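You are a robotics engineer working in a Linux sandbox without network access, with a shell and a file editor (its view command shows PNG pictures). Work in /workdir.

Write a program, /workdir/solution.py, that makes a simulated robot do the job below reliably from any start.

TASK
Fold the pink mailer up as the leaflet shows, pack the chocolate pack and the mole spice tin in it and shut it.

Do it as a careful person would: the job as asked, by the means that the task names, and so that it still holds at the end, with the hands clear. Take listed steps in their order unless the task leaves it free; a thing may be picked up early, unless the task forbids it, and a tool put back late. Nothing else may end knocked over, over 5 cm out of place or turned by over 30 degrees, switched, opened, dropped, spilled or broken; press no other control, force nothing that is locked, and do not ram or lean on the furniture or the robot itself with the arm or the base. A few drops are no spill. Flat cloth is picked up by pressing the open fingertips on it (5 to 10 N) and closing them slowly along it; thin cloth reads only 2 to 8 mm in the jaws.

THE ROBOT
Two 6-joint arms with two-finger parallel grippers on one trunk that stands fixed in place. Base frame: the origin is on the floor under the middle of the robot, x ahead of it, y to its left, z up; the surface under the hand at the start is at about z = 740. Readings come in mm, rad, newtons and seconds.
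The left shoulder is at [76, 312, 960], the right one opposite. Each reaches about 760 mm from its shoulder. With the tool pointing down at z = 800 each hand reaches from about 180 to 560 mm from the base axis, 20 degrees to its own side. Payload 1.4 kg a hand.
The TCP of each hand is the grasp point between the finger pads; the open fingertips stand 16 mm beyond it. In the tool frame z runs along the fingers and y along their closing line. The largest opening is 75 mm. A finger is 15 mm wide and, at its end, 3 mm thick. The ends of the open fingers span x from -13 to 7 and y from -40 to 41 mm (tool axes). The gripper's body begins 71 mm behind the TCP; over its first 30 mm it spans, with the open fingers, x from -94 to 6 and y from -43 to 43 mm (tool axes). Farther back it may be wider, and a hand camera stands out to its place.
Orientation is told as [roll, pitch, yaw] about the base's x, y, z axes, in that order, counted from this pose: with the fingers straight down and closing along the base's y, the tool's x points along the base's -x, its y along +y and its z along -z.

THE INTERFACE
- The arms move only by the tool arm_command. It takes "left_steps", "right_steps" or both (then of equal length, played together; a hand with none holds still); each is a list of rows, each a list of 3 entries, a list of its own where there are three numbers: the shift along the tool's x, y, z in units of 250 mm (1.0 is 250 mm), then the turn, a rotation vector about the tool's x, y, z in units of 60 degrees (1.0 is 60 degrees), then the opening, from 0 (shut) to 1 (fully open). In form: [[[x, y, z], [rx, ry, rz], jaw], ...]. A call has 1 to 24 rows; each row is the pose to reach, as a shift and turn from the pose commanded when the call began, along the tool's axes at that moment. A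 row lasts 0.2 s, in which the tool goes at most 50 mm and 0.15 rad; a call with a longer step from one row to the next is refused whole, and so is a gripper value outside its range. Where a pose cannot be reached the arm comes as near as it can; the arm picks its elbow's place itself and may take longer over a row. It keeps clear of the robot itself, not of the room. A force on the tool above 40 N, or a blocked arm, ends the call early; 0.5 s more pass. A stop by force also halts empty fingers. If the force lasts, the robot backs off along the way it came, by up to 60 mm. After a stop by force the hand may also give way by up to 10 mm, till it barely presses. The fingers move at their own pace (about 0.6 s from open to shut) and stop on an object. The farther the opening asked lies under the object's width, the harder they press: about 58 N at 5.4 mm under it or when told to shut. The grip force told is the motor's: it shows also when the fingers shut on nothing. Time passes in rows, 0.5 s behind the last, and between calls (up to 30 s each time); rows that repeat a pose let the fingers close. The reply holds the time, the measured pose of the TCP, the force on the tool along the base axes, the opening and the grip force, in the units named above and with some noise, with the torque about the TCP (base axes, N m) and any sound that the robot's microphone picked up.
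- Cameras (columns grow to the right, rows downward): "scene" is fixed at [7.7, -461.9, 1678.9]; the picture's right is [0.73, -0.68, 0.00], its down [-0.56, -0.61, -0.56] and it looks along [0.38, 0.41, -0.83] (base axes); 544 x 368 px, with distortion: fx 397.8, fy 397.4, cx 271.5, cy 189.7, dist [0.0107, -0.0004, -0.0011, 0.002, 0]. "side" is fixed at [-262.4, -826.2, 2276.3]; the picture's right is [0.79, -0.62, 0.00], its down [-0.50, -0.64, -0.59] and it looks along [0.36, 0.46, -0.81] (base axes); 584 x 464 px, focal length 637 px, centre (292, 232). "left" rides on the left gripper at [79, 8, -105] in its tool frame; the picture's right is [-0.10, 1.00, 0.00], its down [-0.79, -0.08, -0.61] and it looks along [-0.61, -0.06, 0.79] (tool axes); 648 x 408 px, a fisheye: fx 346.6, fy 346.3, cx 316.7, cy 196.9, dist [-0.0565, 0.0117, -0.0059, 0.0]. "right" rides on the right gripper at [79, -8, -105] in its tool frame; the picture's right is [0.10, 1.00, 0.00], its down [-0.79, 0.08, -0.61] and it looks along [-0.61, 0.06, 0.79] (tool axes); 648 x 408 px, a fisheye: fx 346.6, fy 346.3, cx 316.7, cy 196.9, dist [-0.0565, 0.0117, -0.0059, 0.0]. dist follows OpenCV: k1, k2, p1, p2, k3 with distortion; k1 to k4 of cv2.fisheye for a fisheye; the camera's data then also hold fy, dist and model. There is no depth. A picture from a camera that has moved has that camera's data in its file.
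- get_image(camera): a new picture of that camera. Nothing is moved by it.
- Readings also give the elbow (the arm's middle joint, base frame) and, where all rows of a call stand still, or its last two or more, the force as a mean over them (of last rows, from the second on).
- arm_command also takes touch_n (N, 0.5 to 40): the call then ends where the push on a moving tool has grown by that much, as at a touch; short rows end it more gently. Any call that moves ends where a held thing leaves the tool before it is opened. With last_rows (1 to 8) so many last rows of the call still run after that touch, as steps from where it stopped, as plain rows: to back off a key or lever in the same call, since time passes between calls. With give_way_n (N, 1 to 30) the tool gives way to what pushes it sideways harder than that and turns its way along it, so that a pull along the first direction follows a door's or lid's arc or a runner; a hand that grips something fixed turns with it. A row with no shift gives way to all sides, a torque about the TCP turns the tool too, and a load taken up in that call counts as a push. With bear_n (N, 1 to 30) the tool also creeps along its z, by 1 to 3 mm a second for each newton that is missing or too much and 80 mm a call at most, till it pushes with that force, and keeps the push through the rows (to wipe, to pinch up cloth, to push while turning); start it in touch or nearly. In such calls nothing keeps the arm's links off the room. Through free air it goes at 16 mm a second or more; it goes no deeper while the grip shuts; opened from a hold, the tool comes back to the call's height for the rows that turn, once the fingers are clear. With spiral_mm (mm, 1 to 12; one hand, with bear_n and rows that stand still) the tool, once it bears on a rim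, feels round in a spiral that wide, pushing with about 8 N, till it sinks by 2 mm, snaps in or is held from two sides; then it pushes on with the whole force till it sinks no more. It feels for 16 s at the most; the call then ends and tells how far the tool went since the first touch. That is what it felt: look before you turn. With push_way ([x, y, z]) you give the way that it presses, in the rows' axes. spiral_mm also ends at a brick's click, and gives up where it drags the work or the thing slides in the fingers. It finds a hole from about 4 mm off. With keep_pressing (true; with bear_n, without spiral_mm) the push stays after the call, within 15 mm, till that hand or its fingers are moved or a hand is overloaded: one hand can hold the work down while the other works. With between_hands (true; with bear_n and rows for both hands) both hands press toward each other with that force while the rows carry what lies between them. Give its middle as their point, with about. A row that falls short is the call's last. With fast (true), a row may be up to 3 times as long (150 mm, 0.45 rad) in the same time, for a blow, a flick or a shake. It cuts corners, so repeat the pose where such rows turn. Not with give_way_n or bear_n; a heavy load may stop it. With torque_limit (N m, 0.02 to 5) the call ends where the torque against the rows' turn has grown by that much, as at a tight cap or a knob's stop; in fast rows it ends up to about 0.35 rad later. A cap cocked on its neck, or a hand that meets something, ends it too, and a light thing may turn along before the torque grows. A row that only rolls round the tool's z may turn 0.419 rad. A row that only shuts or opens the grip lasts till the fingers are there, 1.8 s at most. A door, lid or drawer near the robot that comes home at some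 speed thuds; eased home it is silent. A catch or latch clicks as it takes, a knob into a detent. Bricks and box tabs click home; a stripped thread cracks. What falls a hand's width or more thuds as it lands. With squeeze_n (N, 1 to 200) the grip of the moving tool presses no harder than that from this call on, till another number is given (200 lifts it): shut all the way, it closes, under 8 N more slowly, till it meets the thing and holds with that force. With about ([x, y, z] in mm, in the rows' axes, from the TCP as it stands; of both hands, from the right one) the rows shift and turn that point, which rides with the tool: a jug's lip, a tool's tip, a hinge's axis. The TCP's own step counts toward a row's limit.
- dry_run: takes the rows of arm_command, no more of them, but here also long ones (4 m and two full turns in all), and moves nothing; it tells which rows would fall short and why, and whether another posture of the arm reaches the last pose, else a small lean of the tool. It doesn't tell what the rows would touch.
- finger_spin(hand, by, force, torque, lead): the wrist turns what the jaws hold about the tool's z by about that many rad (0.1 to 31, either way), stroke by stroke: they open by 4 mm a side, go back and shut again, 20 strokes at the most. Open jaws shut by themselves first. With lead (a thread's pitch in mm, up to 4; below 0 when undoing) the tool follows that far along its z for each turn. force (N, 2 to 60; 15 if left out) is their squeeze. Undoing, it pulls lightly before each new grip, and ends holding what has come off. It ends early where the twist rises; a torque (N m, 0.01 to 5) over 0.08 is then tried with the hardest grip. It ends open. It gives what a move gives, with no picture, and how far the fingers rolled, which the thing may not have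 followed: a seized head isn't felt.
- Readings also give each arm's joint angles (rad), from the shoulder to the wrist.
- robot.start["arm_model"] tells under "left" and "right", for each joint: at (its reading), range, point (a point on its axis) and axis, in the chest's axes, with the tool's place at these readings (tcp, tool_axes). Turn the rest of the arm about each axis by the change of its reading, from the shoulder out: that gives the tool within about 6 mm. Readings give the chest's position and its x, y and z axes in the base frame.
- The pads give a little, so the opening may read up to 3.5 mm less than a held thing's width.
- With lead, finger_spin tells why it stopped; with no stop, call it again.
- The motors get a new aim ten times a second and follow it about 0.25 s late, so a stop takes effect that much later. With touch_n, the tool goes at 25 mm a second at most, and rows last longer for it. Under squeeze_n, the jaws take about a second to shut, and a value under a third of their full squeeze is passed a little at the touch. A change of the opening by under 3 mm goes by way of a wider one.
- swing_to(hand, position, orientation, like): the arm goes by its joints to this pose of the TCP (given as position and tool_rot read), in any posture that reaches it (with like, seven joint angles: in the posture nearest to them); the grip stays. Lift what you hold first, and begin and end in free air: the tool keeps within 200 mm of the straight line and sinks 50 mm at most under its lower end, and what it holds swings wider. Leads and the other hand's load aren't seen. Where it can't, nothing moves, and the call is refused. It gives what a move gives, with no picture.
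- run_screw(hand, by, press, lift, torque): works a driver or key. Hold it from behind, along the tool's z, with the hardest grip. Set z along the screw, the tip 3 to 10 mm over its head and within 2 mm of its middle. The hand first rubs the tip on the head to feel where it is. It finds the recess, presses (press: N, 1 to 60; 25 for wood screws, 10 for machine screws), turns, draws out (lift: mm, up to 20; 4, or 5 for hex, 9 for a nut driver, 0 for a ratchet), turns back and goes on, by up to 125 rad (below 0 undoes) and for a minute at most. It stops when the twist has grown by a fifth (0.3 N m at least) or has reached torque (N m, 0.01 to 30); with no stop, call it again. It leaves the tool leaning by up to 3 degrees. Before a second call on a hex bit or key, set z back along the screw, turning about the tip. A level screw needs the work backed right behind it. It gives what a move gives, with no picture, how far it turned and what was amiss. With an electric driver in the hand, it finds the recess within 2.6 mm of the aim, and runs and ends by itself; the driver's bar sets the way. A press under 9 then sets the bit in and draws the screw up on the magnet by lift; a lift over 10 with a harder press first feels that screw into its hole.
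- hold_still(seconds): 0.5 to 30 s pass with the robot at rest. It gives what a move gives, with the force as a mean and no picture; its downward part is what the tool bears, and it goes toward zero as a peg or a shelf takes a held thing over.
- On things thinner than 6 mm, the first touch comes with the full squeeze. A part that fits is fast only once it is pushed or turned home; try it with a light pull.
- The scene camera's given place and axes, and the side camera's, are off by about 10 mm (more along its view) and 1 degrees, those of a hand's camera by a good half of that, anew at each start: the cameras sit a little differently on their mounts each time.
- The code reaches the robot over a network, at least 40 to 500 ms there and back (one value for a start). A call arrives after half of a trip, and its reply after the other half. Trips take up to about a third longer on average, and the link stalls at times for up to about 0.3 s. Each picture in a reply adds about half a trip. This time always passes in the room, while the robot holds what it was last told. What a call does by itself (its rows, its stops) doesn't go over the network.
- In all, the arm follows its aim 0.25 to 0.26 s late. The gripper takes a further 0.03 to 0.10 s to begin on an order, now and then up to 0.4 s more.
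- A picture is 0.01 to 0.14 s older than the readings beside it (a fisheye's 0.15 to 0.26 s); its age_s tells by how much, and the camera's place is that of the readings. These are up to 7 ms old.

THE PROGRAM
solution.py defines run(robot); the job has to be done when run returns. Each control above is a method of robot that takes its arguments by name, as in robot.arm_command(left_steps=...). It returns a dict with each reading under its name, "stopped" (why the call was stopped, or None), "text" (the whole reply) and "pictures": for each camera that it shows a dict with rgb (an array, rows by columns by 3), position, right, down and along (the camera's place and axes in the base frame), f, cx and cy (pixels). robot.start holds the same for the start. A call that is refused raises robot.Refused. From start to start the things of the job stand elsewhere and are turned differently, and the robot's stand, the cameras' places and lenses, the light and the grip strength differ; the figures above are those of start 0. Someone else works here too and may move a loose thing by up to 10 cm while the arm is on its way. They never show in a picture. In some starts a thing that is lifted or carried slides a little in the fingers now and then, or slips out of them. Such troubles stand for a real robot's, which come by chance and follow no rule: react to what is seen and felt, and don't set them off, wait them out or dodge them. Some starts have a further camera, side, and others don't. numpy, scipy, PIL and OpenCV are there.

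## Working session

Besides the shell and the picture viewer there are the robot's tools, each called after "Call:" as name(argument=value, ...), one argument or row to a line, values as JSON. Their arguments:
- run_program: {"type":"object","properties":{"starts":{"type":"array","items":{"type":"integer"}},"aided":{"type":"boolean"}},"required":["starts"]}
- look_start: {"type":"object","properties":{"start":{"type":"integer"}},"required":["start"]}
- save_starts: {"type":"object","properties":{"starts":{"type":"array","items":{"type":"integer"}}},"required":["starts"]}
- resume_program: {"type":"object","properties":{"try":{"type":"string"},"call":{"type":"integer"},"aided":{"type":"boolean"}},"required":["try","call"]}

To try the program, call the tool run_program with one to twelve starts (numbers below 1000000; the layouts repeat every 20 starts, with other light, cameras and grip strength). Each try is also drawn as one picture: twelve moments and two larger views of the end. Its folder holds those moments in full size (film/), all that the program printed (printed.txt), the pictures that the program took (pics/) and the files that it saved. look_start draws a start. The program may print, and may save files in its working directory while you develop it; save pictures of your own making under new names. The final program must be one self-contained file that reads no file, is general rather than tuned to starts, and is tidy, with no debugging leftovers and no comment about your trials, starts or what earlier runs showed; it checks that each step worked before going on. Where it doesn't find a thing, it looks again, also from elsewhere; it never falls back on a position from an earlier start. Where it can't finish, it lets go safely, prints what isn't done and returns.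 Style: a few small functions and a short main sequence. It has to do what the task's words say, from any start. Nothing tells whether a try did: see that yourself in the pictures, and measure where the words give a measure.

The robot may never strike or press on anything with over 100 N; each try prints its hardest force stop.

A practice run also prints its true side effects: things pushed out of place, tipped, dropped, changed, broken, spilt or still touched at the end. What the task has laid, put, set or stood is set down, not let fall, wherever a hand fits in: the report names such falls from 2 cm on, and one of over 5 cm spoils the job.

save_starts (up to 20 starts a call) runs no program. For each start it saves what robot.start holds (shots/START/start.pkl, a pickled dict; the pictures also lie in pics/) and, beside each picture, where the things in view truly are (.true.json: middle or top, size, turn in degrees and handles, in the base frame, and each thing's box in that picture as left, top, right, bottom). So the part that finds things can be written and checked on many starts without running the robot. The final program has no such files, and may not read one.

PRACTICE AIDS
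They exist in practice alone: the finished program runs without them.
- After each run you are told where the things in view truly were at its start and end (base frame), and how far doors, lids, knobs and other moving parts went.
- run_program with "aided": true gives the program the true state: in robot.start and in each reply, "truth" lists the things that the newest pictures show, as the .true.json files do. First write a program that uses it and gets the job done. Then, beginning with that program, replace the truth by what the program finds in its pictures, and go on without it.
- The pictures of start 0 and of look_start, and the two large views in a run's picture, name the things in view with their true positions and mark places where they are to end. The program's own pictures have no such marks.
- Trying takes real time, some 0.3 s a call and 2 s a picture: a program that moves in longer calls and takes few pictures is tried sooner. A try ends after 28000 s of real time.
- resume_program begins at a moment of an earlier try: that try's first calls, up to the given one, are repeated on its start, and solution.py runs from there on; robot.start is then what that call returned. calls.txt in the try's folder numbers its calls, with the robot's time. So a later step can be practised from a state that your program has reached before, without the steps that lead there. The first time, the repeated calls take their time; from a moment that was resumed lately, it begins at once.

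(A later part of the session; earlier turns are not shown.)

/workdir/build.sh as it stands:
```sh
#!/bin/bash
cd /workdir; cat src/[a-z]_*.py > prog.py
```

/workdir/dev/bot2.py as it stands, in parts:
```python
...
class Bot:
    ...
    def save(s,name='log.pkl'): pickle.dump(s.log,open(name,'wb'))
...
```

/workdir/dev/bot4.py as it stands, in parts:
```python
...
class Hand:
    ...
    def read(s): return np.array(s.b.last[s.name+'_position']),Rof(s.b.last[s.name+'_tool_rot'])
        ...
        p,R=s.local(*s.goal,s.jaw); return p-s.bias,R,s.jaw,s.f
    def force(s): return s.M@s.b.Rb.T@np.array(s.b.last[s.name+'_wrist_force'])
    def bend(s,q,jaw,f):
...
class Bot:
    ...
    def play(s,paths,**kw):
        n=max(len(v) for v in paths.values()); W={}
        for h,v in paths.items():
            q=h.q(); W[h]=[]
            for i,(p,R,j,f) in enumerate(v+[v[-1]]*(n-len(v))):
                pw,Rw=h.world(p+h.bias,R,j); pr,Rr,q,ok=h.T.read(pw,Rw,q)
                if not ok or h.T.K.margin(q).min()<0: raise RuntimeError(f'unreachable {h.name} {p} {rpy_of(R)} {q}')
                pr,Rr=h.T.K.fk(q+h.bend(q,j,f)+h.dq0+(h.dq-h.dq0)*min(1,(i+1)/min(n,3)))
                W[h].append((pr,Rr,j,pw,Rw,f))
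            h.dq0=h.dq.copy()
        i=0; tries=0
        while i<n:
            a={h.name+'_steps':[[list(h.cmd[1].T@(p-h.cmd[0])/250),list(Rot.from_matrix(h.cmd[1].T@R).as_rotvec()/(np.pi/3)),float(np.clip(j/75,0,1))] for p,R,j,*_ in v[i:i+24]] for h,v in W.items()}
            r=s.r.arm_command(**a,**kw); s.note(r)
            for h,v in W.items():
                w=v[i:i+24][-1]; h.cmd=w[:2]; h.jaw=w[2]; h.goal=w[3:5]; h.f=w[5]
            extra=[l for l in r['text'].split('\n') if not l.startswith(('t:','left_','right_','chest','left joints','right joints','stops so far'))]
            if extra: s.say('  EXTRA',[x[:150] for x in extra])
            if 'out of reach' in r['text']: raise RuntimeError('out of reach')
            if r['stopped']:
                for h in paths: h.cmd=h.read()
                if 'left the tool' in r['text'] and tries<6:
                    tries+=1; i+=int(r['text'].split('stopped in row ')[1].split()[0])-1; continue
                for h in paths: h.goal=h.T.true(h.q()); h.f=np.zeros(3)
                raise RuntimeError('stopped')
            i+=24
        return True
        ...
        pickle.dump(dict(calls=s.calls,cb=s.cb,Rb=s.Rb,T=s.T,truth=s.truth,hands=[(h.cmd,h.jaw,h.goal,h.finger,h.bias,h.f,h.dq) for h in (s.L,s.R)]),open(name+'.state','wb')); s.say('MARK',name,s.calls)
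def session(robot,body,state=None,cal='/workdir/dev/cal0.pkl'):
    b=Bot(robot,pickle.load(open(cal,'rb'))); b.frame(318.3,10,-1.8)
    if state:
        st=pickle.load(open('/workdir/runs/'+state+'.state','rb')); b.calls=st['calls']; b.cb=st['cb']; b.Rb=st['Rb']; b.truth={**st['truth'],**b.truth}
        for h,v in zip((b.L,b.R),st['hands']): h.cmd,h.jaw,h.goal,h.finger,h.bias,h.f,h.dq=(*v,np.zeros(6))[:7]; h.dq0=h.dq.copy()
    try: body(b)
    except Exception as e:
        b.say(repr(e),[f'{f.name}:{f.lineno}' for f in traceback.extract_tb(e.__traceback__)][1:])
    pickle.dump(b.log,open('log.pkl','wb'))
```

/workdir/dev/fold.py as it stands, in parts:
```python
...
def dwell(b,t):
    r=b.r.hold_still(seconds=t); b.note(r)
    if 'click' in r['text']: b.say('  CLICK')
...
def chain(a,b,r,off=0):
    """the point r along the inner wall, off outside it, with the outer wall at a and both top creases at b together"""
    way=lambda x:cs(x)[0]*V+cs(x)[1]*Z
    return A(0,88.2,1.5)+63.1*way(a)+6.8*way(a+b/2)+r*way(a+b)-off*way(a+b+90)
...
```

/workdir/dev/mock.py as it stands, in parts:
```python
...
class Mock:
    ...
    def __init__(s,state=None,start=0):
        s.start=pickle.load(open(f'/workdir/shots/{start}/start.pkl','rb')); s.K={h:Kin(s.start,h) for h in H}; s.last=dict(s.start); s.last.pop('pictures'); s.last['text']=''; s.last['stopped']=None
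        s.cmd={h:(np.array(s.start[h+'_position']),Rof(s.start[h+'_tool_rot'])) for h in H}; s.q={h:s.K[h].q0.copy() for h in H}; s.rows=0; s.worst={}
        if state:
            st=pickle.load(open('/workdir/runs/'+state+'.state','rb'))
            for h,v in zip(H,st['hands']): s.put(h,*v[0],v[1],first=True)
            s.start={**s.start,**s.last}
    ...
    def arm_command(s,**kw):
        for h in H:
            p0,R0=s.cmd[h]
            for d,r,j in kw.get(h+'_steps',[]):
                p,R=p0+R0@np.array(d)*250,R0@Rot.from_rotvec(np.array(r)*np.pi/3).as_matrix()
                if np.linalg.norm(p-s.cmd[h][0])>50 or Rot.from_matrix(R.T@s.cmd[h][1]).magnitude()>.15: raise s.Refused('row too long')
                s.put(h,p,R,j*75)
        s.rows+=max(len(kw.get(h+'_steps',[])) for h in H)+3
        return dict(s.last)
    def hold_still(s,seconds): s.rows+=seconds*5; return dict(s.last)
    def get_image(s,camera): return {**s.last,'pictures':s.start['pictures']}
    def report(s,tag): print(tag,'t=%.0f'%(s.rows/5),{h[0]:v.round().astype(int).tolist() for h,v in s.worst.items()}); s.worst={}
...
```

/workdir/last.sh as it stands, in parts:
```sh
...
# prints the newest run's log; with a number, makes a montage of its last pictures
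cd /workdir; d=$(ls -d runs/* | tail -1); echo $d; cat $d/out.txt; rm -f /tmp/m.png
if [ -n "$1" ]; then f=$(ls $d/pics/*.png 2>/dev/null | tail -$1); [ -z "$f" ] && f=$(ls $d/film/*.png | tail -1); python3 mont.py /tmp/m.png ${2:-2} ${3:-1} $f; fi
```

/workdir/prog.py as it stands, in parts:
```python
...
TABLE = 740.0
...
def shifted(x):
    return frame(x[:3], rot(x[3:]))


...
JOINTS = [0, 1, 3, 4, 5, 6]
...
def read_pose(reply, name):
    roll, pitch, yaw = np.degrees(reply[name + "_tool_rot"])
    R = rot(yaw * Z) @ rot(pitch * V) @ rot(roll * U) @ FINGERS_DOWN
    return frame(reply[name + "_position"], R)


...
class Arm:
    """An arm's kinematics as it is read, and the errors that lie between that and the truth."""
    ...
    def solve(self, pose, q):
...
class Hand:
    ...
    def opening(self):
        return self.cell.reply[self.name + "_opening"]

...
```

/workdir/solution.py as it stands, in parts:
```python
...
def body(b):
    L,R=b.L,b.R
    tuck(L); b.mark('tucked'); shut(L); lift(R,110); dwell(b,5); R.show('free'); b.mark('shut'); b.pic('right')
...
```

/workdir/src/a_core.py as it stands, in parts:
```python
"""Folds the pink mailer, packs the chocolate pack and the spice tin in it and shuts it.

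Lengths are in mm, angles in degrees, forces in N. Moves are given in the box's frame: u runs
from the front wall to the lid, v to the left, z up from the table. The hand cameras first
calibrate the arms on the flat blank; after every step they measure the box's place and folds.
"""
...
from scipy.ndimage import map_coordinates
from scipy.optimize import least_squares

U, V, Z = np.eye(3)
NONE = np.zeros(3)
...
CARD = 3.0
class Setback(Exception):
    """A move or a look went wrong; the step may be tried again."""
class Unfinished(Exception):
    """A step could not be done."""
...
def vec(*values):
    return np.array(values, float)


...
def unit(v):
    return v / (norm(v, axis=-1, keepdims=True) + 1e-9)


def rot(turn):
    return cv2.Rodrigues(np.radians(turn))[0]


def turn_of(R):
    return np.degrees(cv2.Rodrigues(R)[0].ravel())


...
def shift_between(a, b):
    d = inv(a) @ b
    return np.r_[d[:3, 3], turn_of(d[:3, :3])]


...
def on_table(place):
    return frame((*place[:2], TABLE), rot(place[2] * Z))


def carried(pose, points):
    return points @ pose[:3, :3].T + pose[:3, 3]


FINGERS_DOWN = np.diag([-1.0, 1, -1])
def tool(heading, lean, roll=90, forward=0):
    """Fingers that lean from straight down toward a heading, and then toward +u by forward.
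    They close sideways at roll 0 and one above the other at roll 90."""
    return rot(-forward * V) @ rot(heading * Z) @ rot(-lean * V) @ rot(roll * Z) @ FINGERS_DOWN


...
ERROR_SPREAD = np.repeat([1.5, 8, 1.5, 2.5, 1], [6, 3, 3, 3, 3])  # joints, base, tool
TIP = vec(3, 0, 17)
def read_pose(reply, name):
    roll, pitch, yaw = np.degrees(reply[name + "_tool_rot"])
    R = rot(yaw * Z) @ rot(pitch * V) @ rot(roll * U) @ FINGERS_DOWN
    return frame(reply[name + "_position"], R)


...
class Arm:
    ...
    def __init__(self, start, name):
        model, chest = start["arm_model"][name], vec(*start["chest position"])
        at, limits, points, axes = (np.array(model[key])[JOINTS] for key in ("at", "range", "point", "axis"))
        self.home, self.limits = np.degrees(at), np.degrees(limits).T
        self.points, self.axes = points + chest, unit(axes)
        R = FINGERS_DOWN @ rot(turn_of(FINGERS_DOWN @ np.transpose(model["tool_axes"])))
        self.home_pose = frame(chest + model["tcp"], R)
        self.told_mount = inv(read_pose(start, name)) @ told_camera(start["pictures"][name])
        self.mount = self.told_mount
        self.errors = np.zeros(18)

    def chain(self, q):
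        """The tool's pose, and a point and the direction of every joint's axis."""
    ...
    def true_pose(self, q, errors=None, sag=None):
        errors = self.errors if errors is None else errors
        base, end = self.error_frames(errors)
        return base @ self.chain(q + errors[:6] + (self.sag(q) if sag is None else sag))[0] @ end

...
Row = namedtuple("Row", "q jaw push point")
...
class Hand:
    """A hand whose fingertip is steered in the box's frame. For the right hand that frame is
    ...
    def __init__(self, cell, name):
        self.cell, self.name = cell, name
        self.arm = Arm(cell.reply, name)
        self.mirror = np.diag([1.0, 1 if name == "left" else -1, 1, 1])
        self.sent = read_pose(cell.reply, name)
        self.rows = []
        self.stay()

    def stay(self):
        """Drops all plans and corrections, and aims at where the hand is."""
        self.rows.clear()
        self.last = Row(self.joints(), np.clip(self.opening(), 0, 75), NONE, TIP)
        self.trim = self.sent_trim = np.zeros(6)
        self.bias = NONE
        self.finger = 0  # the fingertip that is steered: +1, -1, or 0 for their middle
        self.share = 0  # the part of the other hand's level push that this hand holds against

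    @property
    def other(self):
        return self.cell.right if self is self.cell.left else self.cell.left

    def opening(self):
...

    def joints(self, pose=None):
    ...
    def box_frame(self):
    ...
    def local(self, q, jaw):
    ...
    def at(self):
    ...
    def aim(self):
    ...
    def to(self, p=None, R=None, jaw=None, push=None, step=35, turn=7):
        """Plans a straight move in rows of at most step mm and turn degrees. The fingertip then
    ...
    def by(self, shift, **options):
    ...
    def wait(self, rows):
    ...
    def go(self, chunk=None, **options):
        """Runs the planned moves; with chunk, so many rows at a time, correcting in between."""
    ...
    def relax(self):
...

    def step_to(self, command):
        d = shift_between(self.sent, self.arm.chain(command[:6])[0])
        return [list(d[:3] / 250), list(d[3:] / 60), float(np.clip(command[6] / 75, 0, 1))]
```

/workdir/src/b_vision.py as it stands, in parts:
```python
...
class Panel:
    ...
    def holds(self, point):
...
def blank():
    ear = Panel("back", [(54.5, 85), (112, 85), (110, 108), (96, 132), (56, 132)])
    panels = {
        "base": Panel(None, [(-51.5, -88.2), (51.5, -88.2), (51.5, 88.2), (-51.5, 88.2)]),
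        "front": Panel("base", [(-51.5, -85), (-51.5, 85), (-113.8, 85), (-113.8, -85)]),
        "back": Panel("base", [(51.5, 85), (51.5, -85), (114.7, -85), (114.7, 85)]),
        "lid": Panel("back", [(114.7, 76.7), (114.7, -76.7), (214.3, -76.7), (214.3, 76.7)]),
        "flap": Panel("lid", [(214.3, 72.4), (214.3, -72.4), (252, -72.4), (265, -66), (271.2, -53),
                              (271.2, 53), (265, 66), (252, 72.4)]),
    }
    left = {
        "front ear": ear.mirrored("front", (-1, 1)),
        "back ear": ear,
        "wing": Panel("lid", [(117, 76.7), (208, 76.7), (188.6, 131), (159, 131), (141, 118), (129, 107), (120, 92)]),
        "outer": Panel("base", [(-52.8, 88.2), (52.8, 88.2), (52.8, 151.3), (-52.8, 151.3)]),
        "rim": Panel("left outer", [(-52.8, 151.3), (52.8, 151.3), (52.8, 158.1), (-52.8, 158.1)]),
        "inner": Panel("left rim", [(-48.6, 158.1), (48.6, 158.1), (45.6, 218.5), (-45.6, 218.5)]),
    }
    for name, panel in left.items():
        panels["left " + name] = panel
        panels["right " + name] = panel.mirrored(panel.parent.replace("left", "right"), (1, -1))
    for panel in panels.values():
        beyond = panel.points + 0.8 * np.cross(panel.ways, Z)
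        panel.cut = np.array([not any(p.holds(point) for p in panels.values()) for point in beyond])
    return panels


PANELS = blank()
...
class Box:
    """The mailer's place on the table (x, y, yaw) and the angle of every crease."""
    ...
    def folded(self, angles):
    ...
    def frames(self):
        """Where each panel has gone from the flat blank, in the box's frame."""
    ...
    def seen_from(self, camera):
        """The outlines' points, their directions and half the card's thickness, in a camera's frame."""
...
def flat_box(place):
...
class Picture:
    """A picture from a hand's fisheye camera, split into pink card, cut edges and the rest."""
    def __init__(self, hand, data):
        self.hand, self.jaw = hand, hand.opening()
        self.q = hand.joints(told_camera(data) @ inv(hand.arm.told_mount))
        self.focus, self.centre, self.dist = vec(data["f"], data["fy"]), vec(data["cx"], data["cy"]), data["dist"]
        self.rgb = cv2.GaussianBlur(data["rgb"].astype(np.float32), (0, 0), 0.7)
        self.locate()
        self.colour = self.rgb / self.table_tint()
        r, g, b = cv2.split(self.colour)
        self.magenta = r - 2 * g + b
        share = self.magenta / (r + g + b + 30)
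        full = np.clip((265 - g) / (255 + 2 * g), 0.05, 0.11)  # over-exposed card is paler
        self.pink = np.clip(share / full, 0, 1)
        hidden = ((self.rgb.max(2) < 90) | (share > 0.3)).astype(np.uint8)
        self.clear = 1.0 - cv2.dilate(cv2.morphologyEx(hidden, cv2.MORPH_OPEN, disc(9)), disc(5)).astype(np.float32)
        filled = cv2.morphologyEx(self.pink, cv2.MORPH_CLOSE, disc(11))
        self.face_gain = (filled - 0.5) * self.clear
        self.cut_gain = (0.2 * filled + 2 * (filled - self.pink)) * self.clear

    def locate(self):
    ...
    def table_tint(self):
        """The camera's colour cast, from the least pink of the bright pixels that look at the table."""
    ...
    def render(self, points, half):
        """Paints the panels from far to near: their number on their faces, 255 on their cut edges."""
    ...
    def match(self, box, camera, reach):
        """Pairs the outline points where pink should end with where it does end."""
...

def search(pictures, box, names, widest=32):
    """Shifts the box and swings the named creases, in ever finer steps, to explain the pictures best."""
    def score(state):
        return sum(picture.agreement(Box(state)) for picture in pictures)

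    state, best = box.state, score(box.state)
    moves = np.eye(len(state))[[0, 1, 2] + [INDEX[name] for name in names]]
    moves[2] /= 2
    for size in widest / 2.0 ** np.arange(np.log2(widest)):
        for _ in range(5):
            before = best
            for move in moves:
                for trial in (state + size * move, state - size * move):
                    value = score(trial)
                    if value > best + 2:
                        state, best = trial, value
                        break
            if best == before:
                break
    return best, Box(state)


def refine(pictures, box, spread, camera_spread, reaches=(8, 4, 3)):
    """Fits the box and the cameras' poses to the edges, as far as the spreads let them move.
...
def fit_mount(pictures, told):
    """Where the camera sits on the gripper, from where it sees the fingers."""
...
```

```bash
cd /workdir/src && cat > c_cell.py <<'E'


# ---------------------------------------------------------------- the robot and what it knows

RESTS = [((-70, 140, 130), tool(-90, 25)), ((-70, 200, 210), tool(-80, 20, 60)), ((-40, 110, 250), tool(-90, 10))]


class Cell:
    """The two hands, and the mailer as it was last seen."""

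    def __init__(self, robot):
        self.robot, self.reply = robot, robot.start
        self.box = flat_box((340, 0, 0))
        self.hands = self.left, self.right = Hand(self, "left"), Hand(self, "right")
        self.sightings, self.blank_places = [], []
        self.pictures = []
        self.clicks = 0
        self.lose_command()

    def call(self, control, **arguments):
        try:
            reply = getattr(self.robot, control)(**arguments)
        except self.robot.Refused as why:
            raise Setback(why) from why
        if "left_position" in reply:
            self.reply = reply
        self.clicks += "click" in reply["text"]
        return reply

    def lose_command(self):
        """After a stop the commanded poses are about the measured ones."""
        self.command_known = False
        for hand in self.hands:
            hand.sent = np.r_[hand.joints(), hand.last.jaw]

    def restate_command(self):
        for hand in self.hands:
            pose = hand.arm.chain(hand.sent[:6])[0]
            angles = Rotation.from_matrix(pose[:3, :3] @ FINGERS_DOWN).as_euler("xyz")
            self.call("swing_to", hand=hand.name, position=list(pose[:3, 3]), orientation=list(angles),
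                      like=self.reply[hand.name + "_joint angles"])
        self.command_known = True

    def spaced(self, commands):
        """The commands, with rows put in wherever a step would be too long."""
        rows = [np.array([hand.sent for hand in self.hands])]
        for command in commands:
            steps = [hand.shift(a, b) for hand, a, b in zip(self.hands, rows[-1], command)]
            count = int(max(max(norm(step[:3]) / 46, norm(step[3:]) / 8) for step in steps)) + 1
            rows += list(np.linspace(rows[-1], command, count + 1)[1:])
        return rows[1:]

    def play(self, **options):
        """Runs the planned rows of both hands together."""
        count = max(len(hand.rows) for hand in self.hands)
        rows = {hand: hand.rows + [hand.last] * (count - len(hand.rows)) for hand in self.hands}
        commands = list(zip(*(list(hand.commands(rows[hand], rows[hand.other])) for hand in self.hands)))
        for hand in self.hands:
            hand.rows = []
        for _ in range(count // 8 + 8):
            commands = self.spaced(commands)
            if not commands:
                return
            batch = commands[:24]
            steps = {hand.name + "_steps": [hand.step_to(row[i]) for row in batch] for i, hand in enumerate(self.hands)}
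            reply = self.call("arm_command", **steps, **options)
            for hand, command in zip(self.hands, batch[-1]):
                hand.sent = command
            if not reply["stopped"] and "out of reach" not in reply["text"]:
                commands = commands[24:]
                continue
            self.lose_command()
            let_slip = re.search(r"stopped in row (\d+).*left the tool", reply["text"])  # also when card gives way
            if not let_slip:
                raise Setback(reply["stopped"] or "a pose is out of reach")
            commands = commands[int(let_slip[1]) - 1:]
        raise Setback("the move was stopped again and again")

    def dwell(self, seconds):
        self.call("hold_still", seconds=seconds)

    def rest(self, viewpoint=0):
        """Both hands go to where their cameras see the box."""
        for hand in self.hands:
            hand.loosen().to(*RESTS[viewpoint], jaw=0, push=NONE).wait(1)
        self.play()
        if not self.command_known:
            self.restate_command()

    def back_off(self):
        """Both hands let go and draw out along their fingers."""
        for hand in self.hands:
            hand.stay()
        for hand in sorted(self.hands, key=lambda hand: -hand.at()[2]):
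            for _ in range(3):
                try:
                    p, R, jaw, _ = hand.aim()
                    out = p - np.clip(170 - p[2], 20, 110) * R[:, 2]
                    hand.to(jaw=min(75, jaw + 10 * (jaw > 1))).to(out, step=15).to((*out[:2], max(out[2], 130))).go()
                    break
                except Setback:
                    hand.stay()

    def picture(self, hand):
        return Picture(hand, self.call("get_image", camera=hand.name)["pictures"][hand.name])

    def measure(self, hands, hopes, widest=32):
        """Fits the box to new pictures. Each hope gives creases that may have moved, and where to."""
        self.pictures = [self.picture(hand) for hand in hands]
        names = sorted({name for hope in hopes for name in hope})
        starts = [self.box] + [self.box.folded(hope) for hope in hopes]
        _, box = max((search(self.pictures, start, names, widest) for start in starts), key=lambda found: found[0])
        spread = np.r_[4, 4, 2, 0, np.full(len(PANELS) - 1, 3.0)]
        box, _, quality = refine(self.pictures, box, spread, (0.2, 0.05))
        if quality > 0.5:
            self.box = box
        return quality > 0.5

    def look(self, *hopes):
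        for viewpoint in range(len(RESTS)):
            self.rest(viewpoint)
            if self.measure(self.hands, hopes, 64 if viewpoint else 32):
                return
            hopes += ({name: self.box[name] for name in list(PANELS)[1:]},)
        raise Unfinished("the mailer cannot be made out")


# ---------------------------------------------------------------- calibration on the flat blank

HIGH_VIEWS = [((-20, 150, 230), tool(-90, 0, 0), 0), ((-30, 90, 200), tool(-90, 20), 0),
              ((40, 60, 120), tool(0, 5, 0), 75), ((10, 120, 70), tool(-60, 25, 0), 40), ((-20, 110, 70), tool(0, 0, 35), 20)]
LOW_VIEWS = [(*RESTS[0], 0), ((-10, 20, 60), tool(0, 35, 0), 50), ((60, 10, 80), tool(-90, 30, 60), 0),
             ((30, 130, 60), tool(-90, 58), 75), ((-60, 110, 55), tool(-62, 62), 25),
             ((-10, 0, 60), tool(-90, 25, 0), 0), ((30, 140, 70), tool(0, -20, 0), 0)]


def fit_arms(cell):
    """Fits the arms' errors and the blank's places to all sightings; gives each one's miss in mm."""
    def misses(x):
        errors, places = dict(zip(cell.hands, x[:36].reshape(2, -1))), x[36:].reshape(-1, 3)
        return np.array([shift_between(on_table(places[epoch]) @ camera @ inv(hand.arm.mount),
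                                       hand.arm.true_pose(q, errors[hand], sag))
                         for hand, epoch, q, sag, camera in cell.sightings]) * vec(1, 1, 1, 2, 2, 2)

    def costs(x):
        return np.r_[misses(x).ravel(), 0.5 * x[:36] / np.tile(ERROR_SPREAD, 2)]

    x = np.r_[cell.left.arm.errors, cell.right.arm.errors, np.ravel(cell.blank_places)]
    x = least_squares(costs, x, max_nfev=4).x
    cell.left.arm.errors, cell.right.arm.errors = x[:36].reshape(2, -1)
    cell.blank_places = list(x[36:].reshape(-1, 3))
    cell.box = flat_box(cell.blank_places[-1])
    return norm(misses(x), axis=1)


def photograph(cell, views):
    """Each hand in turn takes pictures of the blank while the other keeps out of sight."""
    blank_box, pictures = cell.box, []
    cell.box = flat_box(np.clip(blank_box.place, (330, -100, -10), (380, 100, 10)))
    for hand in cell.hands:
        hand.other.to((-20, 260, 200), tool(-90, 10), 0).go()
        for p, R, jaw in views:
            hand.to(p, R, jaw).wait(2).go()
            pictures.append(cell.picture(hand))
    cell.right.by(100 * Z).go()
    cell.box = blank_box
    return pictures


def find_blank(cell):
    for viewpoint in (1, 2, 0):
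        cell.rest(viewpoint)
        pictures = [cell.picture(hand) for hand in cell.hands]
        starts = [flat_box((340, y, yaw)) for y in (-80, 140) for yaw in range(-120, 181, 60)]
        _, box = max((search(pictures[::-1], start, [], 64, 16) for start in starts), key=lambda found: found[0])
        if any(sight(picture, box) is not None for picture in pictures):
            cell.box = box
            return
    raise Unfinished("the flat mailer is not to be seen")


def sight(picture, box):
    """The camera's pose in the frame of the flat blank, or None."""
    picture.locate()
    _, box = search([picture], box, [])
    _, (camera,), quality = refine([picture], box, 0 * box.state, (30, 5), (20, 10, 5, 3))
    return inv(on_table(box.place)) @ camera if quality > 0.6 else None


def calibrate(cell, views):
    """Learns where the fingers truly are. It begins anew if the blank is moved meanwhile."""
    known = cell.sightings, cell.blank_places
    for _ in range(3):
        cell.sightings, cell.blank_places = list(known[0]), known[1] + [cell.box.place]
        pictures = photograph(cell, views)
        for hand in cell.hands:
            own = [picture for picture in pictures if picture.hand is hand]
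            if not known[0]:
                hand.arm.mount = fit_mount(own, hand.arm.told_mount)
            for picture in own:
                camera = sight(picture, cell.box)
                if camera is not None:
                    cell.sightings.append((hand, len(known[1]), picture.q, hand.arm.sag(picture.q), camera))
                    if len(cell.sightings) < 10:
                        fit_arms(cell)
        new = [sighting[0] for sighting in cell.sightings[len(known[0]):]]
        if min(map(new.count, cell.hands)) > len(views) / 2 and np.sort(fit_arms(cell))[-2] < 3:
            cell.pictures = pictures
            return
        find_blank(cell)
    raise Unfinished("the arms could not be calibrated on the blank")
E
python3 - <<'E'
import re
p='/workdir/src/a_core.py'; s=open(p).read()
s=s.replace("from scipy.optimize import least_squares\n","from scipy.optimize import least_squares\nfrom scipy.spatial.transform import Rotation\n")
s=s.replace("""        self.sent = read_pose(cell.reply, name)
        self.rows = []
        self.stay()
""","""        self.sent = None  # the joint aims and the opening that were last commanded
        self.stay()
""")
s=s.replace("""        self.rows.clear()
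        self.last = Row(self.joints(), np.clip(self.opening(), 0, 75), NONE, TIP)
        self.trim = self.sent_trim = np.zeros(6)
        self.bias = NONE
        self.finger = 0  # the fingertip that is steered: +1, -1, or 0 for their middle
        self.share = 0  # the part of the other hand's level push that this hand holds against
""","""        self.rows = []
        self.last = Row(self.joints(), np.clip(self.opening(), 0, 75), NONE, TIP)
        self.sent_trim = self.loosen().trim

    def loosen(self):
        self.bias = NONE
        self.finger = 0  # the fingertip that is steered: +1, -1, or 0 for their middle
        self.share = 0  # the part of the other hand's level push that this hand holds against
        return self.relax()
""")
s=s.replace("""    def step_to(self, command):
        d = shift_between(self.sent, self.arm.chain(command[:6])[0])
""","""    def shift(self, a, b):
        return shift_between(self.arm.chain(a[:6])[0], self.arm.chain(b[:6])[0])

    def step_to(self, command):
        d = self.shift(self.sent, command)
""")
open(p,'w').write(s)
p='/workdir/src/b_vision.py'; s=open(p).read()
s=s.replace("def search(pictures, box, names, widest=32):","def search(pictures, box, names, widest=32, finest=2):")
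s=s.replace("np.arange(np.log2(widest))","np.arange(np.log2(widest / finest) + 1)")
open(p,'w').write(s)
E
cat > d_moves.py <<'E'


# ---------------------------------------------------------------- basic moves

HOLD = tool(-90, 22, forward=25)


def hold(hand, p, R, force, height=80):
    """Presses the shut fingertips on the card at p."""
    p = vec(*p)
    hand.to(p + height * Z, R, 0).to(p + 9 * Z).to(p + 0.5 * Z, step=3).to(push=-force * Z).go()
    hand.share = 0.8


def release(hand, z=110):
    hand.share = 0
    hand.relax().to(push=NONE).by(8 * Z).to((*hand.aim().p[:2], z), step=25).go()


def drag(cell, x):
    """Two open fingertips press on the card and slide it toward (x, 0), square to the robot."""
    box = cell.box
    hand = cell.left if box.place[1] >= 0 else cell.right
    p = vec(max(-5, 1.25 * (360 - box.place[0])) if box["back"] < 10 else -5, 0, CARD + 0.5)
    yaw = (box.place[2] + 180) % 360 - 180
    spare = yaw - np.clip(yaw, -45, 45)
    R = rot(-spare * hand.mirror[1, 1] * Z) @ tool(0, 25, 0)
    hand.to(p + 110 * Z, R, 75).to(p + 9 * Z).to(p, step=3).to(push=-10 * Z).go()
    goal = vec(x, 0, spare)
    pose = inv(hand.box_frame()) @ on_table(goal) @ hand.mirror
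    end = carried(pose, p)
    hand.to(push=6 * unit(end - p) - 10 * Z).to(end, pose[:3, :3] @ R, step=10, turn=3).go(chunk=8)
    cell.box = Box(np.r_[goal, box.state[3:]])
    release(hand)
E
cat > z_main.py <<'E'
E
cd /workdir; ./build.sh
cat > dev/harness.py <<'E'
"""dev wrapper round prog.py: logs every call with the truth, keeps pictures and states"""
import sys,pickle,time,traceback,os
sys.path.insert(0,'/workdir')
import numpy as np, prog
from prog import *
F=lambda v,n=0:','.join(f'{x+1e-9:.{n}f}' for x in v).replace('-0,','0,')
NAMES={'front':'front wall','back':'back wall','lid':'lid','flap':'tuck flap'}
for s_ in ('left','right'):
    for a_,b_ in (('front ear','front ear'),('back ear','back ear'),('wing','lid wing'),('outer','outer wall'),('rim','wall top'),('inner','inner wall')): NAMES[s_+' '+a_]=s_+' '+b_
SHORT={n:(''.join(w[0] for w in t.split()).upper() if ' ' in t else t) for n,t in NAMES.items()}
class Log:
    def __init__(s): s.out=open('out.txt','w'); s.truth={}; s.shown={}; s.calls=0; s.pics=[]; s.t0=time.time(); s.cpu0=time.process_time(); s.t=0; s.gauge=None; s.cell=None; s.cheat=False
    def say(s,*a): print(*a,file=s.out,flush=True)
    def note(s,r):
        s.seen={t['name'].replace('pink mailer ',''):t for t in r.get('truth',[])}; s.truth.update(s.seen); s.t=r.get('t',s.t)
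    def true_place(s):
        m=s.truth.get('pink mailer')
        if m is None: return None
        P=on_table((*m['centre'][:2],m['yaw']+90))
        if s.gauge is not None: P=s.gauge@P
        return vec(P[0,3],P[1,3],np.degrees(np.arctan2(P[1,0],P[0,0])))
    def true_angles(s): return {n:s.truth[t]['now'] for n,t in NAMES.items() if t in s.truth}
    def changes(s):
        now={SHORT[n]:f'{a:.0f}'.replace('-0','0') for n,a in s.true_angles().items()}
        if s.true_place() is not None and s.cell is not None:
            P=inv(on_table(s.cell.box.place))@on_table(s.true_place()); now['box']=F([P[0,3],P[1,3],np.degrees(np.arctan2(P[1,0],P[0,0]))])+(f"/t{s.truth['pink mailer']['tilt']}" if s.truth['pink mailer']['tilt'] else '')
        for k,n in (('choc','chocolate pack'),('tin','mole spice tin')):
            if n in s.truth: now[k]=F(s.truth[n]['centre'])
        o=' '.join(f'{k}={v}' for k,v in now.items() if s.shown.get(k,'0')!=v); s.shown.update(now); return o
    def where(s):
        st=[f.name for f in traceback.extract_stack() if f.filename.endswith('prog.py') and f.name not in('call','play','go','<lambda>','<listcomp>','<genexpr>','run','ensure')]
        return '>'.join(st[-2:])
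    def mark(s,name):
        c=s.cell; robot,pics=c.robot,c.pictures; c.robot=None; c.pictures=[]; c.reply={k:v for k,v in c.reply.items() if k!='pictures'}
        pickle.dump(dict(cell=c,calls=s.calls,truth=s.truth,gauge=s.gauge),open(f'{s.calls}.state','wb')); c.robot=robot; c.pictures=pics
        s.say(f'MARK {name} call={s.calls} t={s.t:.0f} real={time.time()-s.t0:.0f} cpu={time.process_time()-s.cpu0:.0f}')
log=None
def wrap(owner,name):
    def deco(f):
        old=getattr(owner,name); setattr(owner,name,lambda *a,**k:f(old,*a,**k))
    return deco
@wrap(Cell,'call')
def _(old,c,control,**kw):
    try: r=old(c,control,**kw)
    except Setback as e: log.calls+=1; log.say('REFUSED',control,str(e)[:300]); raise
    log.calls+=1; log.note(r); log.cell=c
    extra=[l[:170] for l in r['text'].split('\n') if not l.startswith(('t:','left_','right_','chest','left joints','right joints','stops so far','taken'))]
    if extra: log.say('  EXTRA',extra)
    if control=='get_image':
        d={k:v for k,v in r['pictures'][kw['camera']].items() if k!='rgb'}; d['png']=cv2.imencode('.png',r['pictures'][kw['camera']]['rgb'])[1]
        log.pics.append(dict(cam=kw['camera'],data=d,reply={k:v for k,v in c.reply.items() if k!='pictures'},where=log.where(),call=log.calls,place=log.true_place(),angles=log.true_angles(),box=c.box.state.copy(),
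            items={n:log.truth.get(n) for n in('chocolate pack','mole spice tin')},cal={h.name:(h.arm.errors.copy(),h.arm.mount.copy()) for h in c.hands}))
    if control=='hold_still': log.say(' dwell',log.changes())
    return r
@wrap(Cell,'play')
def _(old,c,**kw):
    act=[h for h in c.hands if h.rows]; w=log.where()
    try: old(c,**kw)
    finally:
        o=[]
        for h in act:
            a=h.aim(); p,R=h.local(h.joints(),h.opening()); f=np.array(c.reply[h.name+'_wrist_force'])@h.box_frame()[:3,:3]
            o.append(f"{h.name[0]} {F(p,1)} e {F(a.p+h.bias-p)} r{norm(turn_of(a.R.T@R)):.0f} F {F(f)} j{h.opening():.0f}"+(f" b {F(h.bias)}" if h.bias.any() else ''))
        for h in c.hands:
            f=norm(c.reply[h.name+'_wrist_force'])
            if h not in act and f>30: o.append(f'({h.name[0]} F{f:.0f})')
        log.say(f'{log.calls} {w}:',' | '.join(o),log.changes())
@wrap(prog,'refine')
def _(old,pictures,box,spread,*a,**k):
    r=old(pictures,box,spread,*a,**k); log.quality=r[2]; log.fit=r[0]
    if not np.any(spread): log.say(f'  sight {pictures[0].hand.name[0]} q={r[2]:.2f} box {F(box.place)} cam {F(shift_between(pictures[0].pose,r[1][0]),1)}')
    return r
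@wrap(Cell,'measure')
def _(old,c,*a,**k):
    t=time.process_time(); ok=old(c,*a,**k); b=log.fit; T=log.true_angles(); tp=log.true_place()
    log.say(f'  SEE q={log.quality:.2f} cpu={time.process_time()-t:.1f} at {F(b.place,1)}',f'err {F(b.place-tp,1)}' if tp is not None else '',' '.join(f'{SHORT[n]}={b[n]:.0f}'+(f'({b[n]-T[n]:+.0f})' if n in T and abs(b[n]-T[n])>=1.5 else '') for n in NAMES if abs(b[n])>2 or abs(T.get(n,0))>2))
    if log.cheat and tp is not None and (not ok or np.abs(b.place-tp).max()>3 or max(abs(b[n]-T[n]) for n in T)>6):
        c.box=Box(np.r_[tp,b.state[3:]]).folded(T); log.say('  CHEAT'); return True
    return ok
@wrap(prog,'calibrate')
def _(old,c,views):
    old(c,views); m=fit_arms(c); log.gauge=None; tp=log.true_place()
    log.say('  CAL miss',F(m,1),'place',F(c.box.place,1),'true',tp)
    for h in c.hands: log.say('  ',h.name,F(h.arm.errors,1),'mount',F(shift_between(h.arm.told_mount,h.arm.mount),1))
    if tp is not None: log.gauge=on_table(c.box.place)@inv(on_table(tp))
def session(robot,body,state=None,cheat=False):
    global log
    log=Log(); log.cheat=cheat; log.note(robot.start)
    try:
        if state:
            st=pickle.load(open('/workdir/runs/'+state+'.state','rb')); c=st['cell']; c.robot=robot; log.calls=st['calls']; log.truth={**st['truth'],**log.truth}; log.gauge=st['gauge']
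        else:
            pickle.dump({k:(v if k!='pictures' else {n:{a:b for a,b in p.items() if a!='rgb'} for n,p in v.items()}) for k,v in robot.start.items()},open('start.pkl','wb')); c=Cell(robot)
        log.cell=c; body(c)
    except Exception as e:
        log.say('END',repr(e),[f'{f.name}:{f.lineno}' for f in traceback.extract_tb(e.__traceback__)][1:])
    log.say(f'FIN t={log.t:.0f} real={time.time()-log.t0:.0f} cpu={time.process_time()-log.cpu0:.0f} clock={time.strftime("%H:%M:%S")}')
    pickle.dump(log.pics,open('pics.pkl','wb'))
def mark(name): log.mark(name)
E
cat > dev/offline.py <<'E'
"""rebuilds Picture objects from a run's pics.pkl"""
import sys,pickle,glob; sys.path.insert(0,'/workdir'); sys.path.insert(0,'/workdir/dev')
from prog import *
from PIL import Image
np.set_printoptions(precision=1,suppress=True,linewidth=170)
class Dummy:
    class Refused(Exception): pass
    def __init__(s,start): s.start=start
def cell_for(run):
    n=int(run.split('start')[1]); d=glob.glob(f'/workdir/runs/*_start{n}/start.pkl')
    return Cell(Dummy(pickle.load(open(sorted(d)[-1],'rb'))))
def load(run):
    run=glob.glob(f'/workdir/runs/{run}*')[0]; return cell_for(run),pickle.load(open(run+'/pics.pkl','rb'))
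def picture(c,e,cal=None):
    c.reply=e['reply']
    for h in c.hands: h.arm.errors,h.arm.mount=(cal or e['cal'])[h.name]
    return Picture(getattr(c,e['cam']),{**e['data'],'rgb':cv2.imdecode(e['data']['png'],1)})
def overlay(p,box,camera=None,reach=3):
    camera=p.pose if camera is None else camera; im=np.clip(p.rgb,0,255).astype(np.uint8).copy(); pts,_,half=box.seen_from(camera); lab=p.render(pts,half)[0]
    e=cv2.morphologyEx(lab,cv2.MORPH_GRADIENT,np.ones((2,2)))>0; im[e]=(im[e]*.4+vec(0,150,150)).astype(np.uint8)
    for x,y in p.match(box,camera,reach)[2]: cv2.circle(im,(int(x+.5),int(y+.5)),1,(0,0,255),-1)
    return im
def grey(a): return np.repeat(np.clip(a*255,0,255).astype(np.uint8)[...,None],3,2)
def sheet(ims,cols=3,scale=.66,out='/tmp/m.png'):
    ims=[cv2.resize(i,None,fx=scale,fy=scale,interpolation=cv2.INTER_AREA) for i in ims]; ims+=[ims[0]*0]*(-len(ims)%cols)
    Image.fromarray(np.vstack([np.hstack(ims[i:i+cols]) for i in range(0,len(ims),cols)])).save(out)
E
python3 - <<'E'
import sys,time; sys.path.insert(0,'/workdir/dev')
from offline import *
# offline check of the vision on the start pictures
ims=[]
for i in (2,5,6,12,15,18):
    S=pickle.load(open(f'/workdir/shots/{i}/start.pkl','rb')); c=Cell(Dummy(S)); t=time.time(); p=Picture(c.left,S['pictures']['left']); t1=time.time()
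    starts = [flat_box((340, y, yaw)) for y in (-80, 140) for yaw in range(-120, 181, 60)]
    _, box = max((search([p], start, [], 64, 16) for start in starts), key=lambda found: found[0]); t2=time.time()
    _,box=search([p],box,[]); t3=time.time(); _,(cam,),q=refine([p],box,0*box.state,(30,5),(20,10,5,3))
    print(i,box.place,q,shift_between(p.pose,cam),t1-t,t2-t1,t3-t2,time.time()-t3); ims+=[overlay(p,box,cam),grey((p.face_gain+.5))]
sheet(ims,4,.5)
E
```

```text
2 [228. 136. 152.] 0.2702702702702703 [ 10.9 -12.6   9.3  -2.5  -4.1   4.9] 0.046445369720458984 0.4029204845428467 0.032413482666015625 0.04108786582946777
5 [384. 178. -34.] 0.8507462686567164 [10.9 10.5  0.7  1.2 -1.4  0.2] 0.034018516540527344 0.45490312576293945 0.052304983139038086 0.05305886268615723
6 [276. 160.   7.] 0.8680851063829788 [-2.9 -8.4  3.7 -0.9  0.2  0.5] 0.024552106857299805 0.4512345790863037 0.036017417907714844 0.05276775360107422
12 [292. 222.  24.] 0.821969696969697 [-4.3 -1.5  2.5 -0.1  0.6 -0.2] 0.018731355667114258 0.4570274353027344 0.038748741149902344 0.05459880828857422
15 [264. -12.  36.] 0.9324324324324325 [-15.7  -1.1  -9.9  -0.6   2.1   1.1] 0.02112436294555664 0.4282248020172119 0.038877010345458984 0.05509638786315918
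18 [296.  92. -15.] 0.8761061946902655 [16.3 -8.9 -8.2 -1.6 -2.3  0.1] 0.023059606552124023 0.4314131736755371 0.03527259826660156 0.05379772186279297
```

View /tmp/m.png

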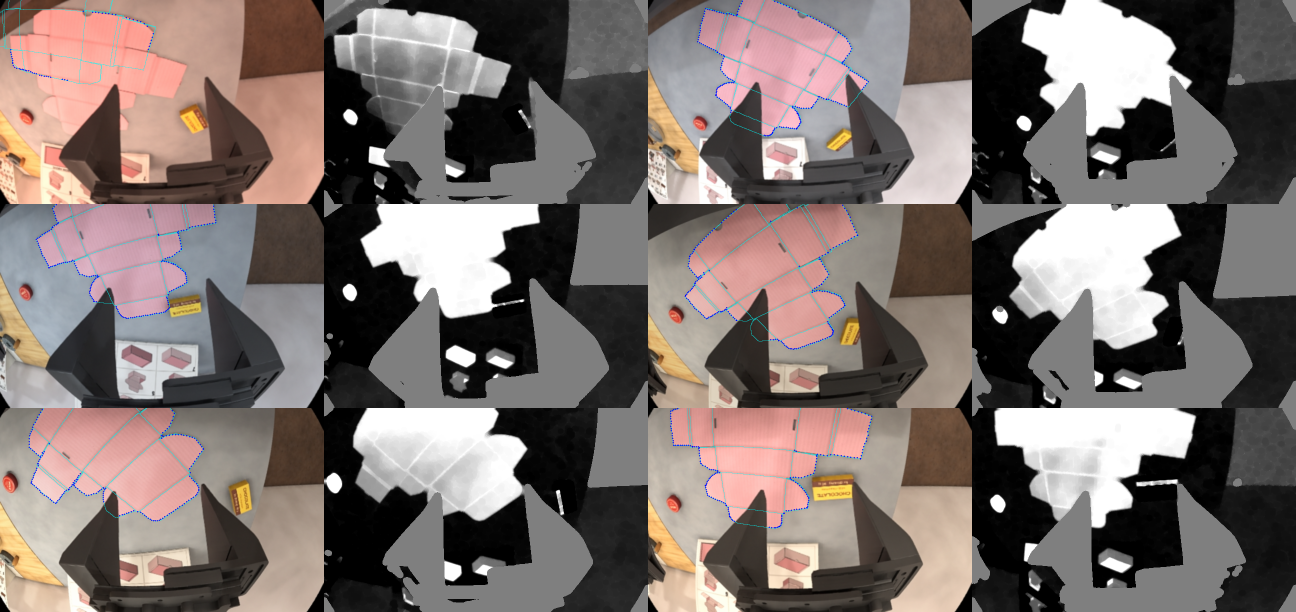

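```bash
cd /workdir; python3 - <<'E'
p='/workdir/src/b_vision.py'; s=open(p).read()
s=s.replace("""        self.colour = self.rgb / self.table_tint()
""","""        tint = self.table_tint()
        self.colour = self.rgb / tint
""")
s=s.replace("full = np.clip((265 - g) / (255 + 2 * g), 0.05, 0.11)  # over-exposed card is paler","full = np.clip((255 / tint[0] - g) / (r + g + b + 30), 0.03, 0.11)  # over-exposed card is paler")
open(p,'w').write(s)
E
./build.sh
cat > dev/mock2.py <<'E'
"""kinematic stand-in for prog.py: reach, row length, body limit, clearance and swept area"""
import sys,pickle,os,traceback; sys.path.insert(0,'/workdir'); sys.path.insert(0,'/workdir/dev')
import prog
from prog import *
from scipy.spatial import ConvexHull
from functools import lru_cache
np.set_printoptions(precision=1,suppress=True,linewidth=170)
def bx(x0,x1,y0,y1,z0,z1): return [(x,y,z) for x in (x0,x1) for y in (y0,y1) for z in (z0,z1)]
@lru_cache(None)
def parts(j):
    sec=lambda z,x0,t,s:[(x,s*(j/2+y),z) for x in (x0,7) for y in (0,t)]
    P={}
    for s,n in ((1,'+'),(-1,'-')):
        P['tip'+n]=sec(17,-8,2.5,s)+sec(-13,-22,6.3,s); P['fing'+n]=sec(-13,-22,6.3,s)+sec(-53,-62,23,s)+sec(-69,-66,23,s)
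    P['rack']=bx(-66,6,-43,43,-71,-58); P['rail']=bx(-94,6,-43,43,-101,-71); P['motor']=bx(-76,-12,-32,32,-200,-101)
    P['cam']=bx(62,100,-26,26,-125,-90); P['stalk']=bx(0,80,-8,8,-125,-105)
    o={}
    for k,v in P.items():
        v=np.array(v,float); w=np.random.default_rng(0).dirichlet(np.ones(len(v))*.12,120)@v; o[k]=(v,ConvexHull(v).equations,np.r_[v,w])
    return o
FILL={}
for n,p in PANELS.items():
    lo,hi=p.corners.min(0),p.corners.max(0); g=[(x,y,1.5) for x in np.arange(lo[0],hi[0],6) for y in np.arange(lo[1],hi[1],6) if p.holds((x,y))]
    FILL[n]=np.r_[p.points,p.points+3.5*p.ways*(np.arange(len(p.points))%1==0)[:,None]*0,g]
class Mock:
    class Refused(Exception): pass
    def __init__(s,start=0):
        s.start=pickle.load(open(f'/workdir/shots/{start}/start.pkl','rb')); s.last={k:v for k,v in s.start.items() if k!='pictures'}; s.last.update(text='',stopped=None)
        s.arm={h:Arm(s.start,h) for h in('left','right')}; s.cmd={h:read_pose(s.start,h) for h in s.arm}; s.q={h:s.arm[h].home for h in s.arm}; s.rows=0; s.calls=0; s.pics=0; s.cell=None; s.bad={}; s.low=[]
    def put(s,h,P,j):
        s.cmd[h]=P; s.q[h]=q=s.arm[h].solve(P,s.q[h]); qq=np.zeros(7); qq[JOINTS]=np.radians(q)
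        s.last.update({h+'_position':P[:3,3].tolist(),h+'_tool_rot':Rotation.from_matrix(P[:3,:3]@FINGERS_DOWN).as_euler('xyz').tolist(),h+'_joint angles':qq.tolist(),h+'_opening':j})
    def arm_command(s,squeeze_n=None,touch_n=None,**kw):
        for h in s.arm:
            P0=s.cmd[h]
            for d,r,j in kw.get(h+'_steps',[]):
                P=P0@shifted(np.r_[np.array(d)*250,np.array(r)*60]); e=shift_between(s.cmd[h],P)
                if norm(e[:3])>50 or norm(e[3:])>8.59: raise s.Refused('row too long')
                s.put(h,P,j*75)
        s.rows+=max(len(v) for v in kw.values())+3.5; s.calls+=1
        return dict(s.last)
    def swing_to(s,**k): return dict(s.last)
    def hold_still(s,seconds): s.rows+=seconds*5; return dict(s.last)
    def flag(s,w,k,v): s.bad.setdefault(w,{}); s.bad[w][k]=min(v,s.bad[w].get(k,1e9))
    def check(s,c):
        w='>'.join([f.name for f in traceback.extract_stack() if f.filename.endswith('prog.py') and f.name not in('play','go','<lambda>')][:3])
        fr=c.box.frames(); B=on_table(c.box.place); pts={n:carried(B@fr[n],FILL[n]) for n in PANELS}; N=max(len(h.rows) for h in c.hands)
        for i in range(N):
            T={}
            for h in c.hands:
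                r=h.rows[i] if i<len(h.rows) else h.last; T[h]=(h.arm.true_pose(r.q),parts(int(r.jaw/3)*3),r)
            for h,(P,pp,r) in T.items():
                if i>=len(h.rows): continue
                m=np.minimum(r.q-h.arm.limits[0],h.arm.limits[1]-r.q); n=h.name[0]
                if m.min()<4: s.flag(w,f'{n}J{m.argmin()+1}',m.min())
                I=inv(P); Po,po,_=T[h.other]; other=carried(I@Po,np.concatenate([v[2] for v in po.values()])); loc={k:carried(I,v) for k,v in pts.items()}
                for k,(v,E,cloud) in pp.items():
                    W=carried(P,cloud); s.low.append(W[W[:,2]<TABLE+25,:2]); sd=lambda X:(X@E[:,:3].T+E[:,3]).max(1).min()
                    if W[:,2].min()-TABLE<2 and k[:3]!='tip': s.flag(w,f'{n}{k}/table',W[:,2].min()-TABLE)
                    b=np.maximum(W[:,0]-170,W[:,2]-845).min()
                    if b<5: s.flag(w,f'{n}{k}/body',b)
                    far=(W[:,0]-(W[:,2]-TABLE)*.5).max()
                    if far>615: s.flag(w,f'{n}{k}/leaflet',625-far)
                    if sd(other)<8: s.flag(w,f'{n}{k}/other',sd(other))
                    if k[:3]=='tip': continue
                    for pn,X in loc.items():
                        if sd(X)<4: s.flag(w,f'{n}{k}/{pn}',sd(X)-1.5)
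    def report(s,tag=''):
        print(f'== {tag} t={s.rows/5:.0f} calls={s.calls}')
        for w,d in s.bad.items(): print('  ',w,' '.join(f'{k}:{v:.0f}' for k,v in sorted(d.items(),key=lambda kv:kv[1])[:9]))
        s.bad={}
def make(start=0):
    m=Mock(start); c=Cell(m); old=Cell.play
    def play(**k): m.check(c); old(c,**k)
    c.play=play
    def measure(hands,hopes,*a):
        if hopes: c.box=c.box.folded(hopes[0])
        return True
    c.measure=measure; c.picture=lambda h:None
    return m,c
E
python3 - <<'E'
import sys; sys.path.insert(0,'/workdir/dev')
from mock2 import *
for st,pl in ((0,(318,10,-2)),(12,(298,223,27)),(15,(270,-3,36)),(3,(392,-38,-39)),(13,(328,-140,16)),(5,(377,174,-35))):
    m,c=make(st); c.rest(1); c.box=flat_box(pl); photograph(c,HIGH_VIEWS); c.rest(); drag(c,340); c.rest()
    if st==0: photograph(c,LOW_VIEWS); c.rest()
    m.report(st)
E
```

```text
== 0 t=98 calls=37
   photograph lcam/body:-23 rcam/body:-23 rJ4:-8 lstalk/body:-3 rstalk/body:-3
== 12 t=58 calls=22
   photograph rJ4:2
   drag lmotor/other:-30
   drag>release lmotor/other:-24 lrail/other:-12 lstalk/other:-8 lfing+/other:-7 lrack/other:-5 lcam/other:0
   rest lmotor/other:-24 rmotor/other:-18 rrail/other:-15 lrail/other:-15 lfing-/other:-11 rfing+/other:-7 rrack/other:-6 lrack/other:-6 lstalk/other:-5
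== 15 t=54 calls=20
== 3 t=55 calls=20
   photograph lJ4:1
   rest lJ4:3
== 13 t=54 calls=20
   drag rmotor/other:6
   drag>release rcam/other:-16 rmotor/other:-9 rstalk/other:-8
   rest rcam/other:7
== 5 t=56 calls=21
   photograph rJ4:2
   rest lrail/other:-15 rrail/other:-14 lcam/other:-12 lmotor/other:-12 rfing-/other:-9 rrack/other:-6 lstalk/other:-5 rfing+/other:-2 lrack/other:3
   drag lmotor/other:-15
   drag>release lmotor/other:-25 lrail/other:-11 lstalk/other:-7 lcam/other:-7
```

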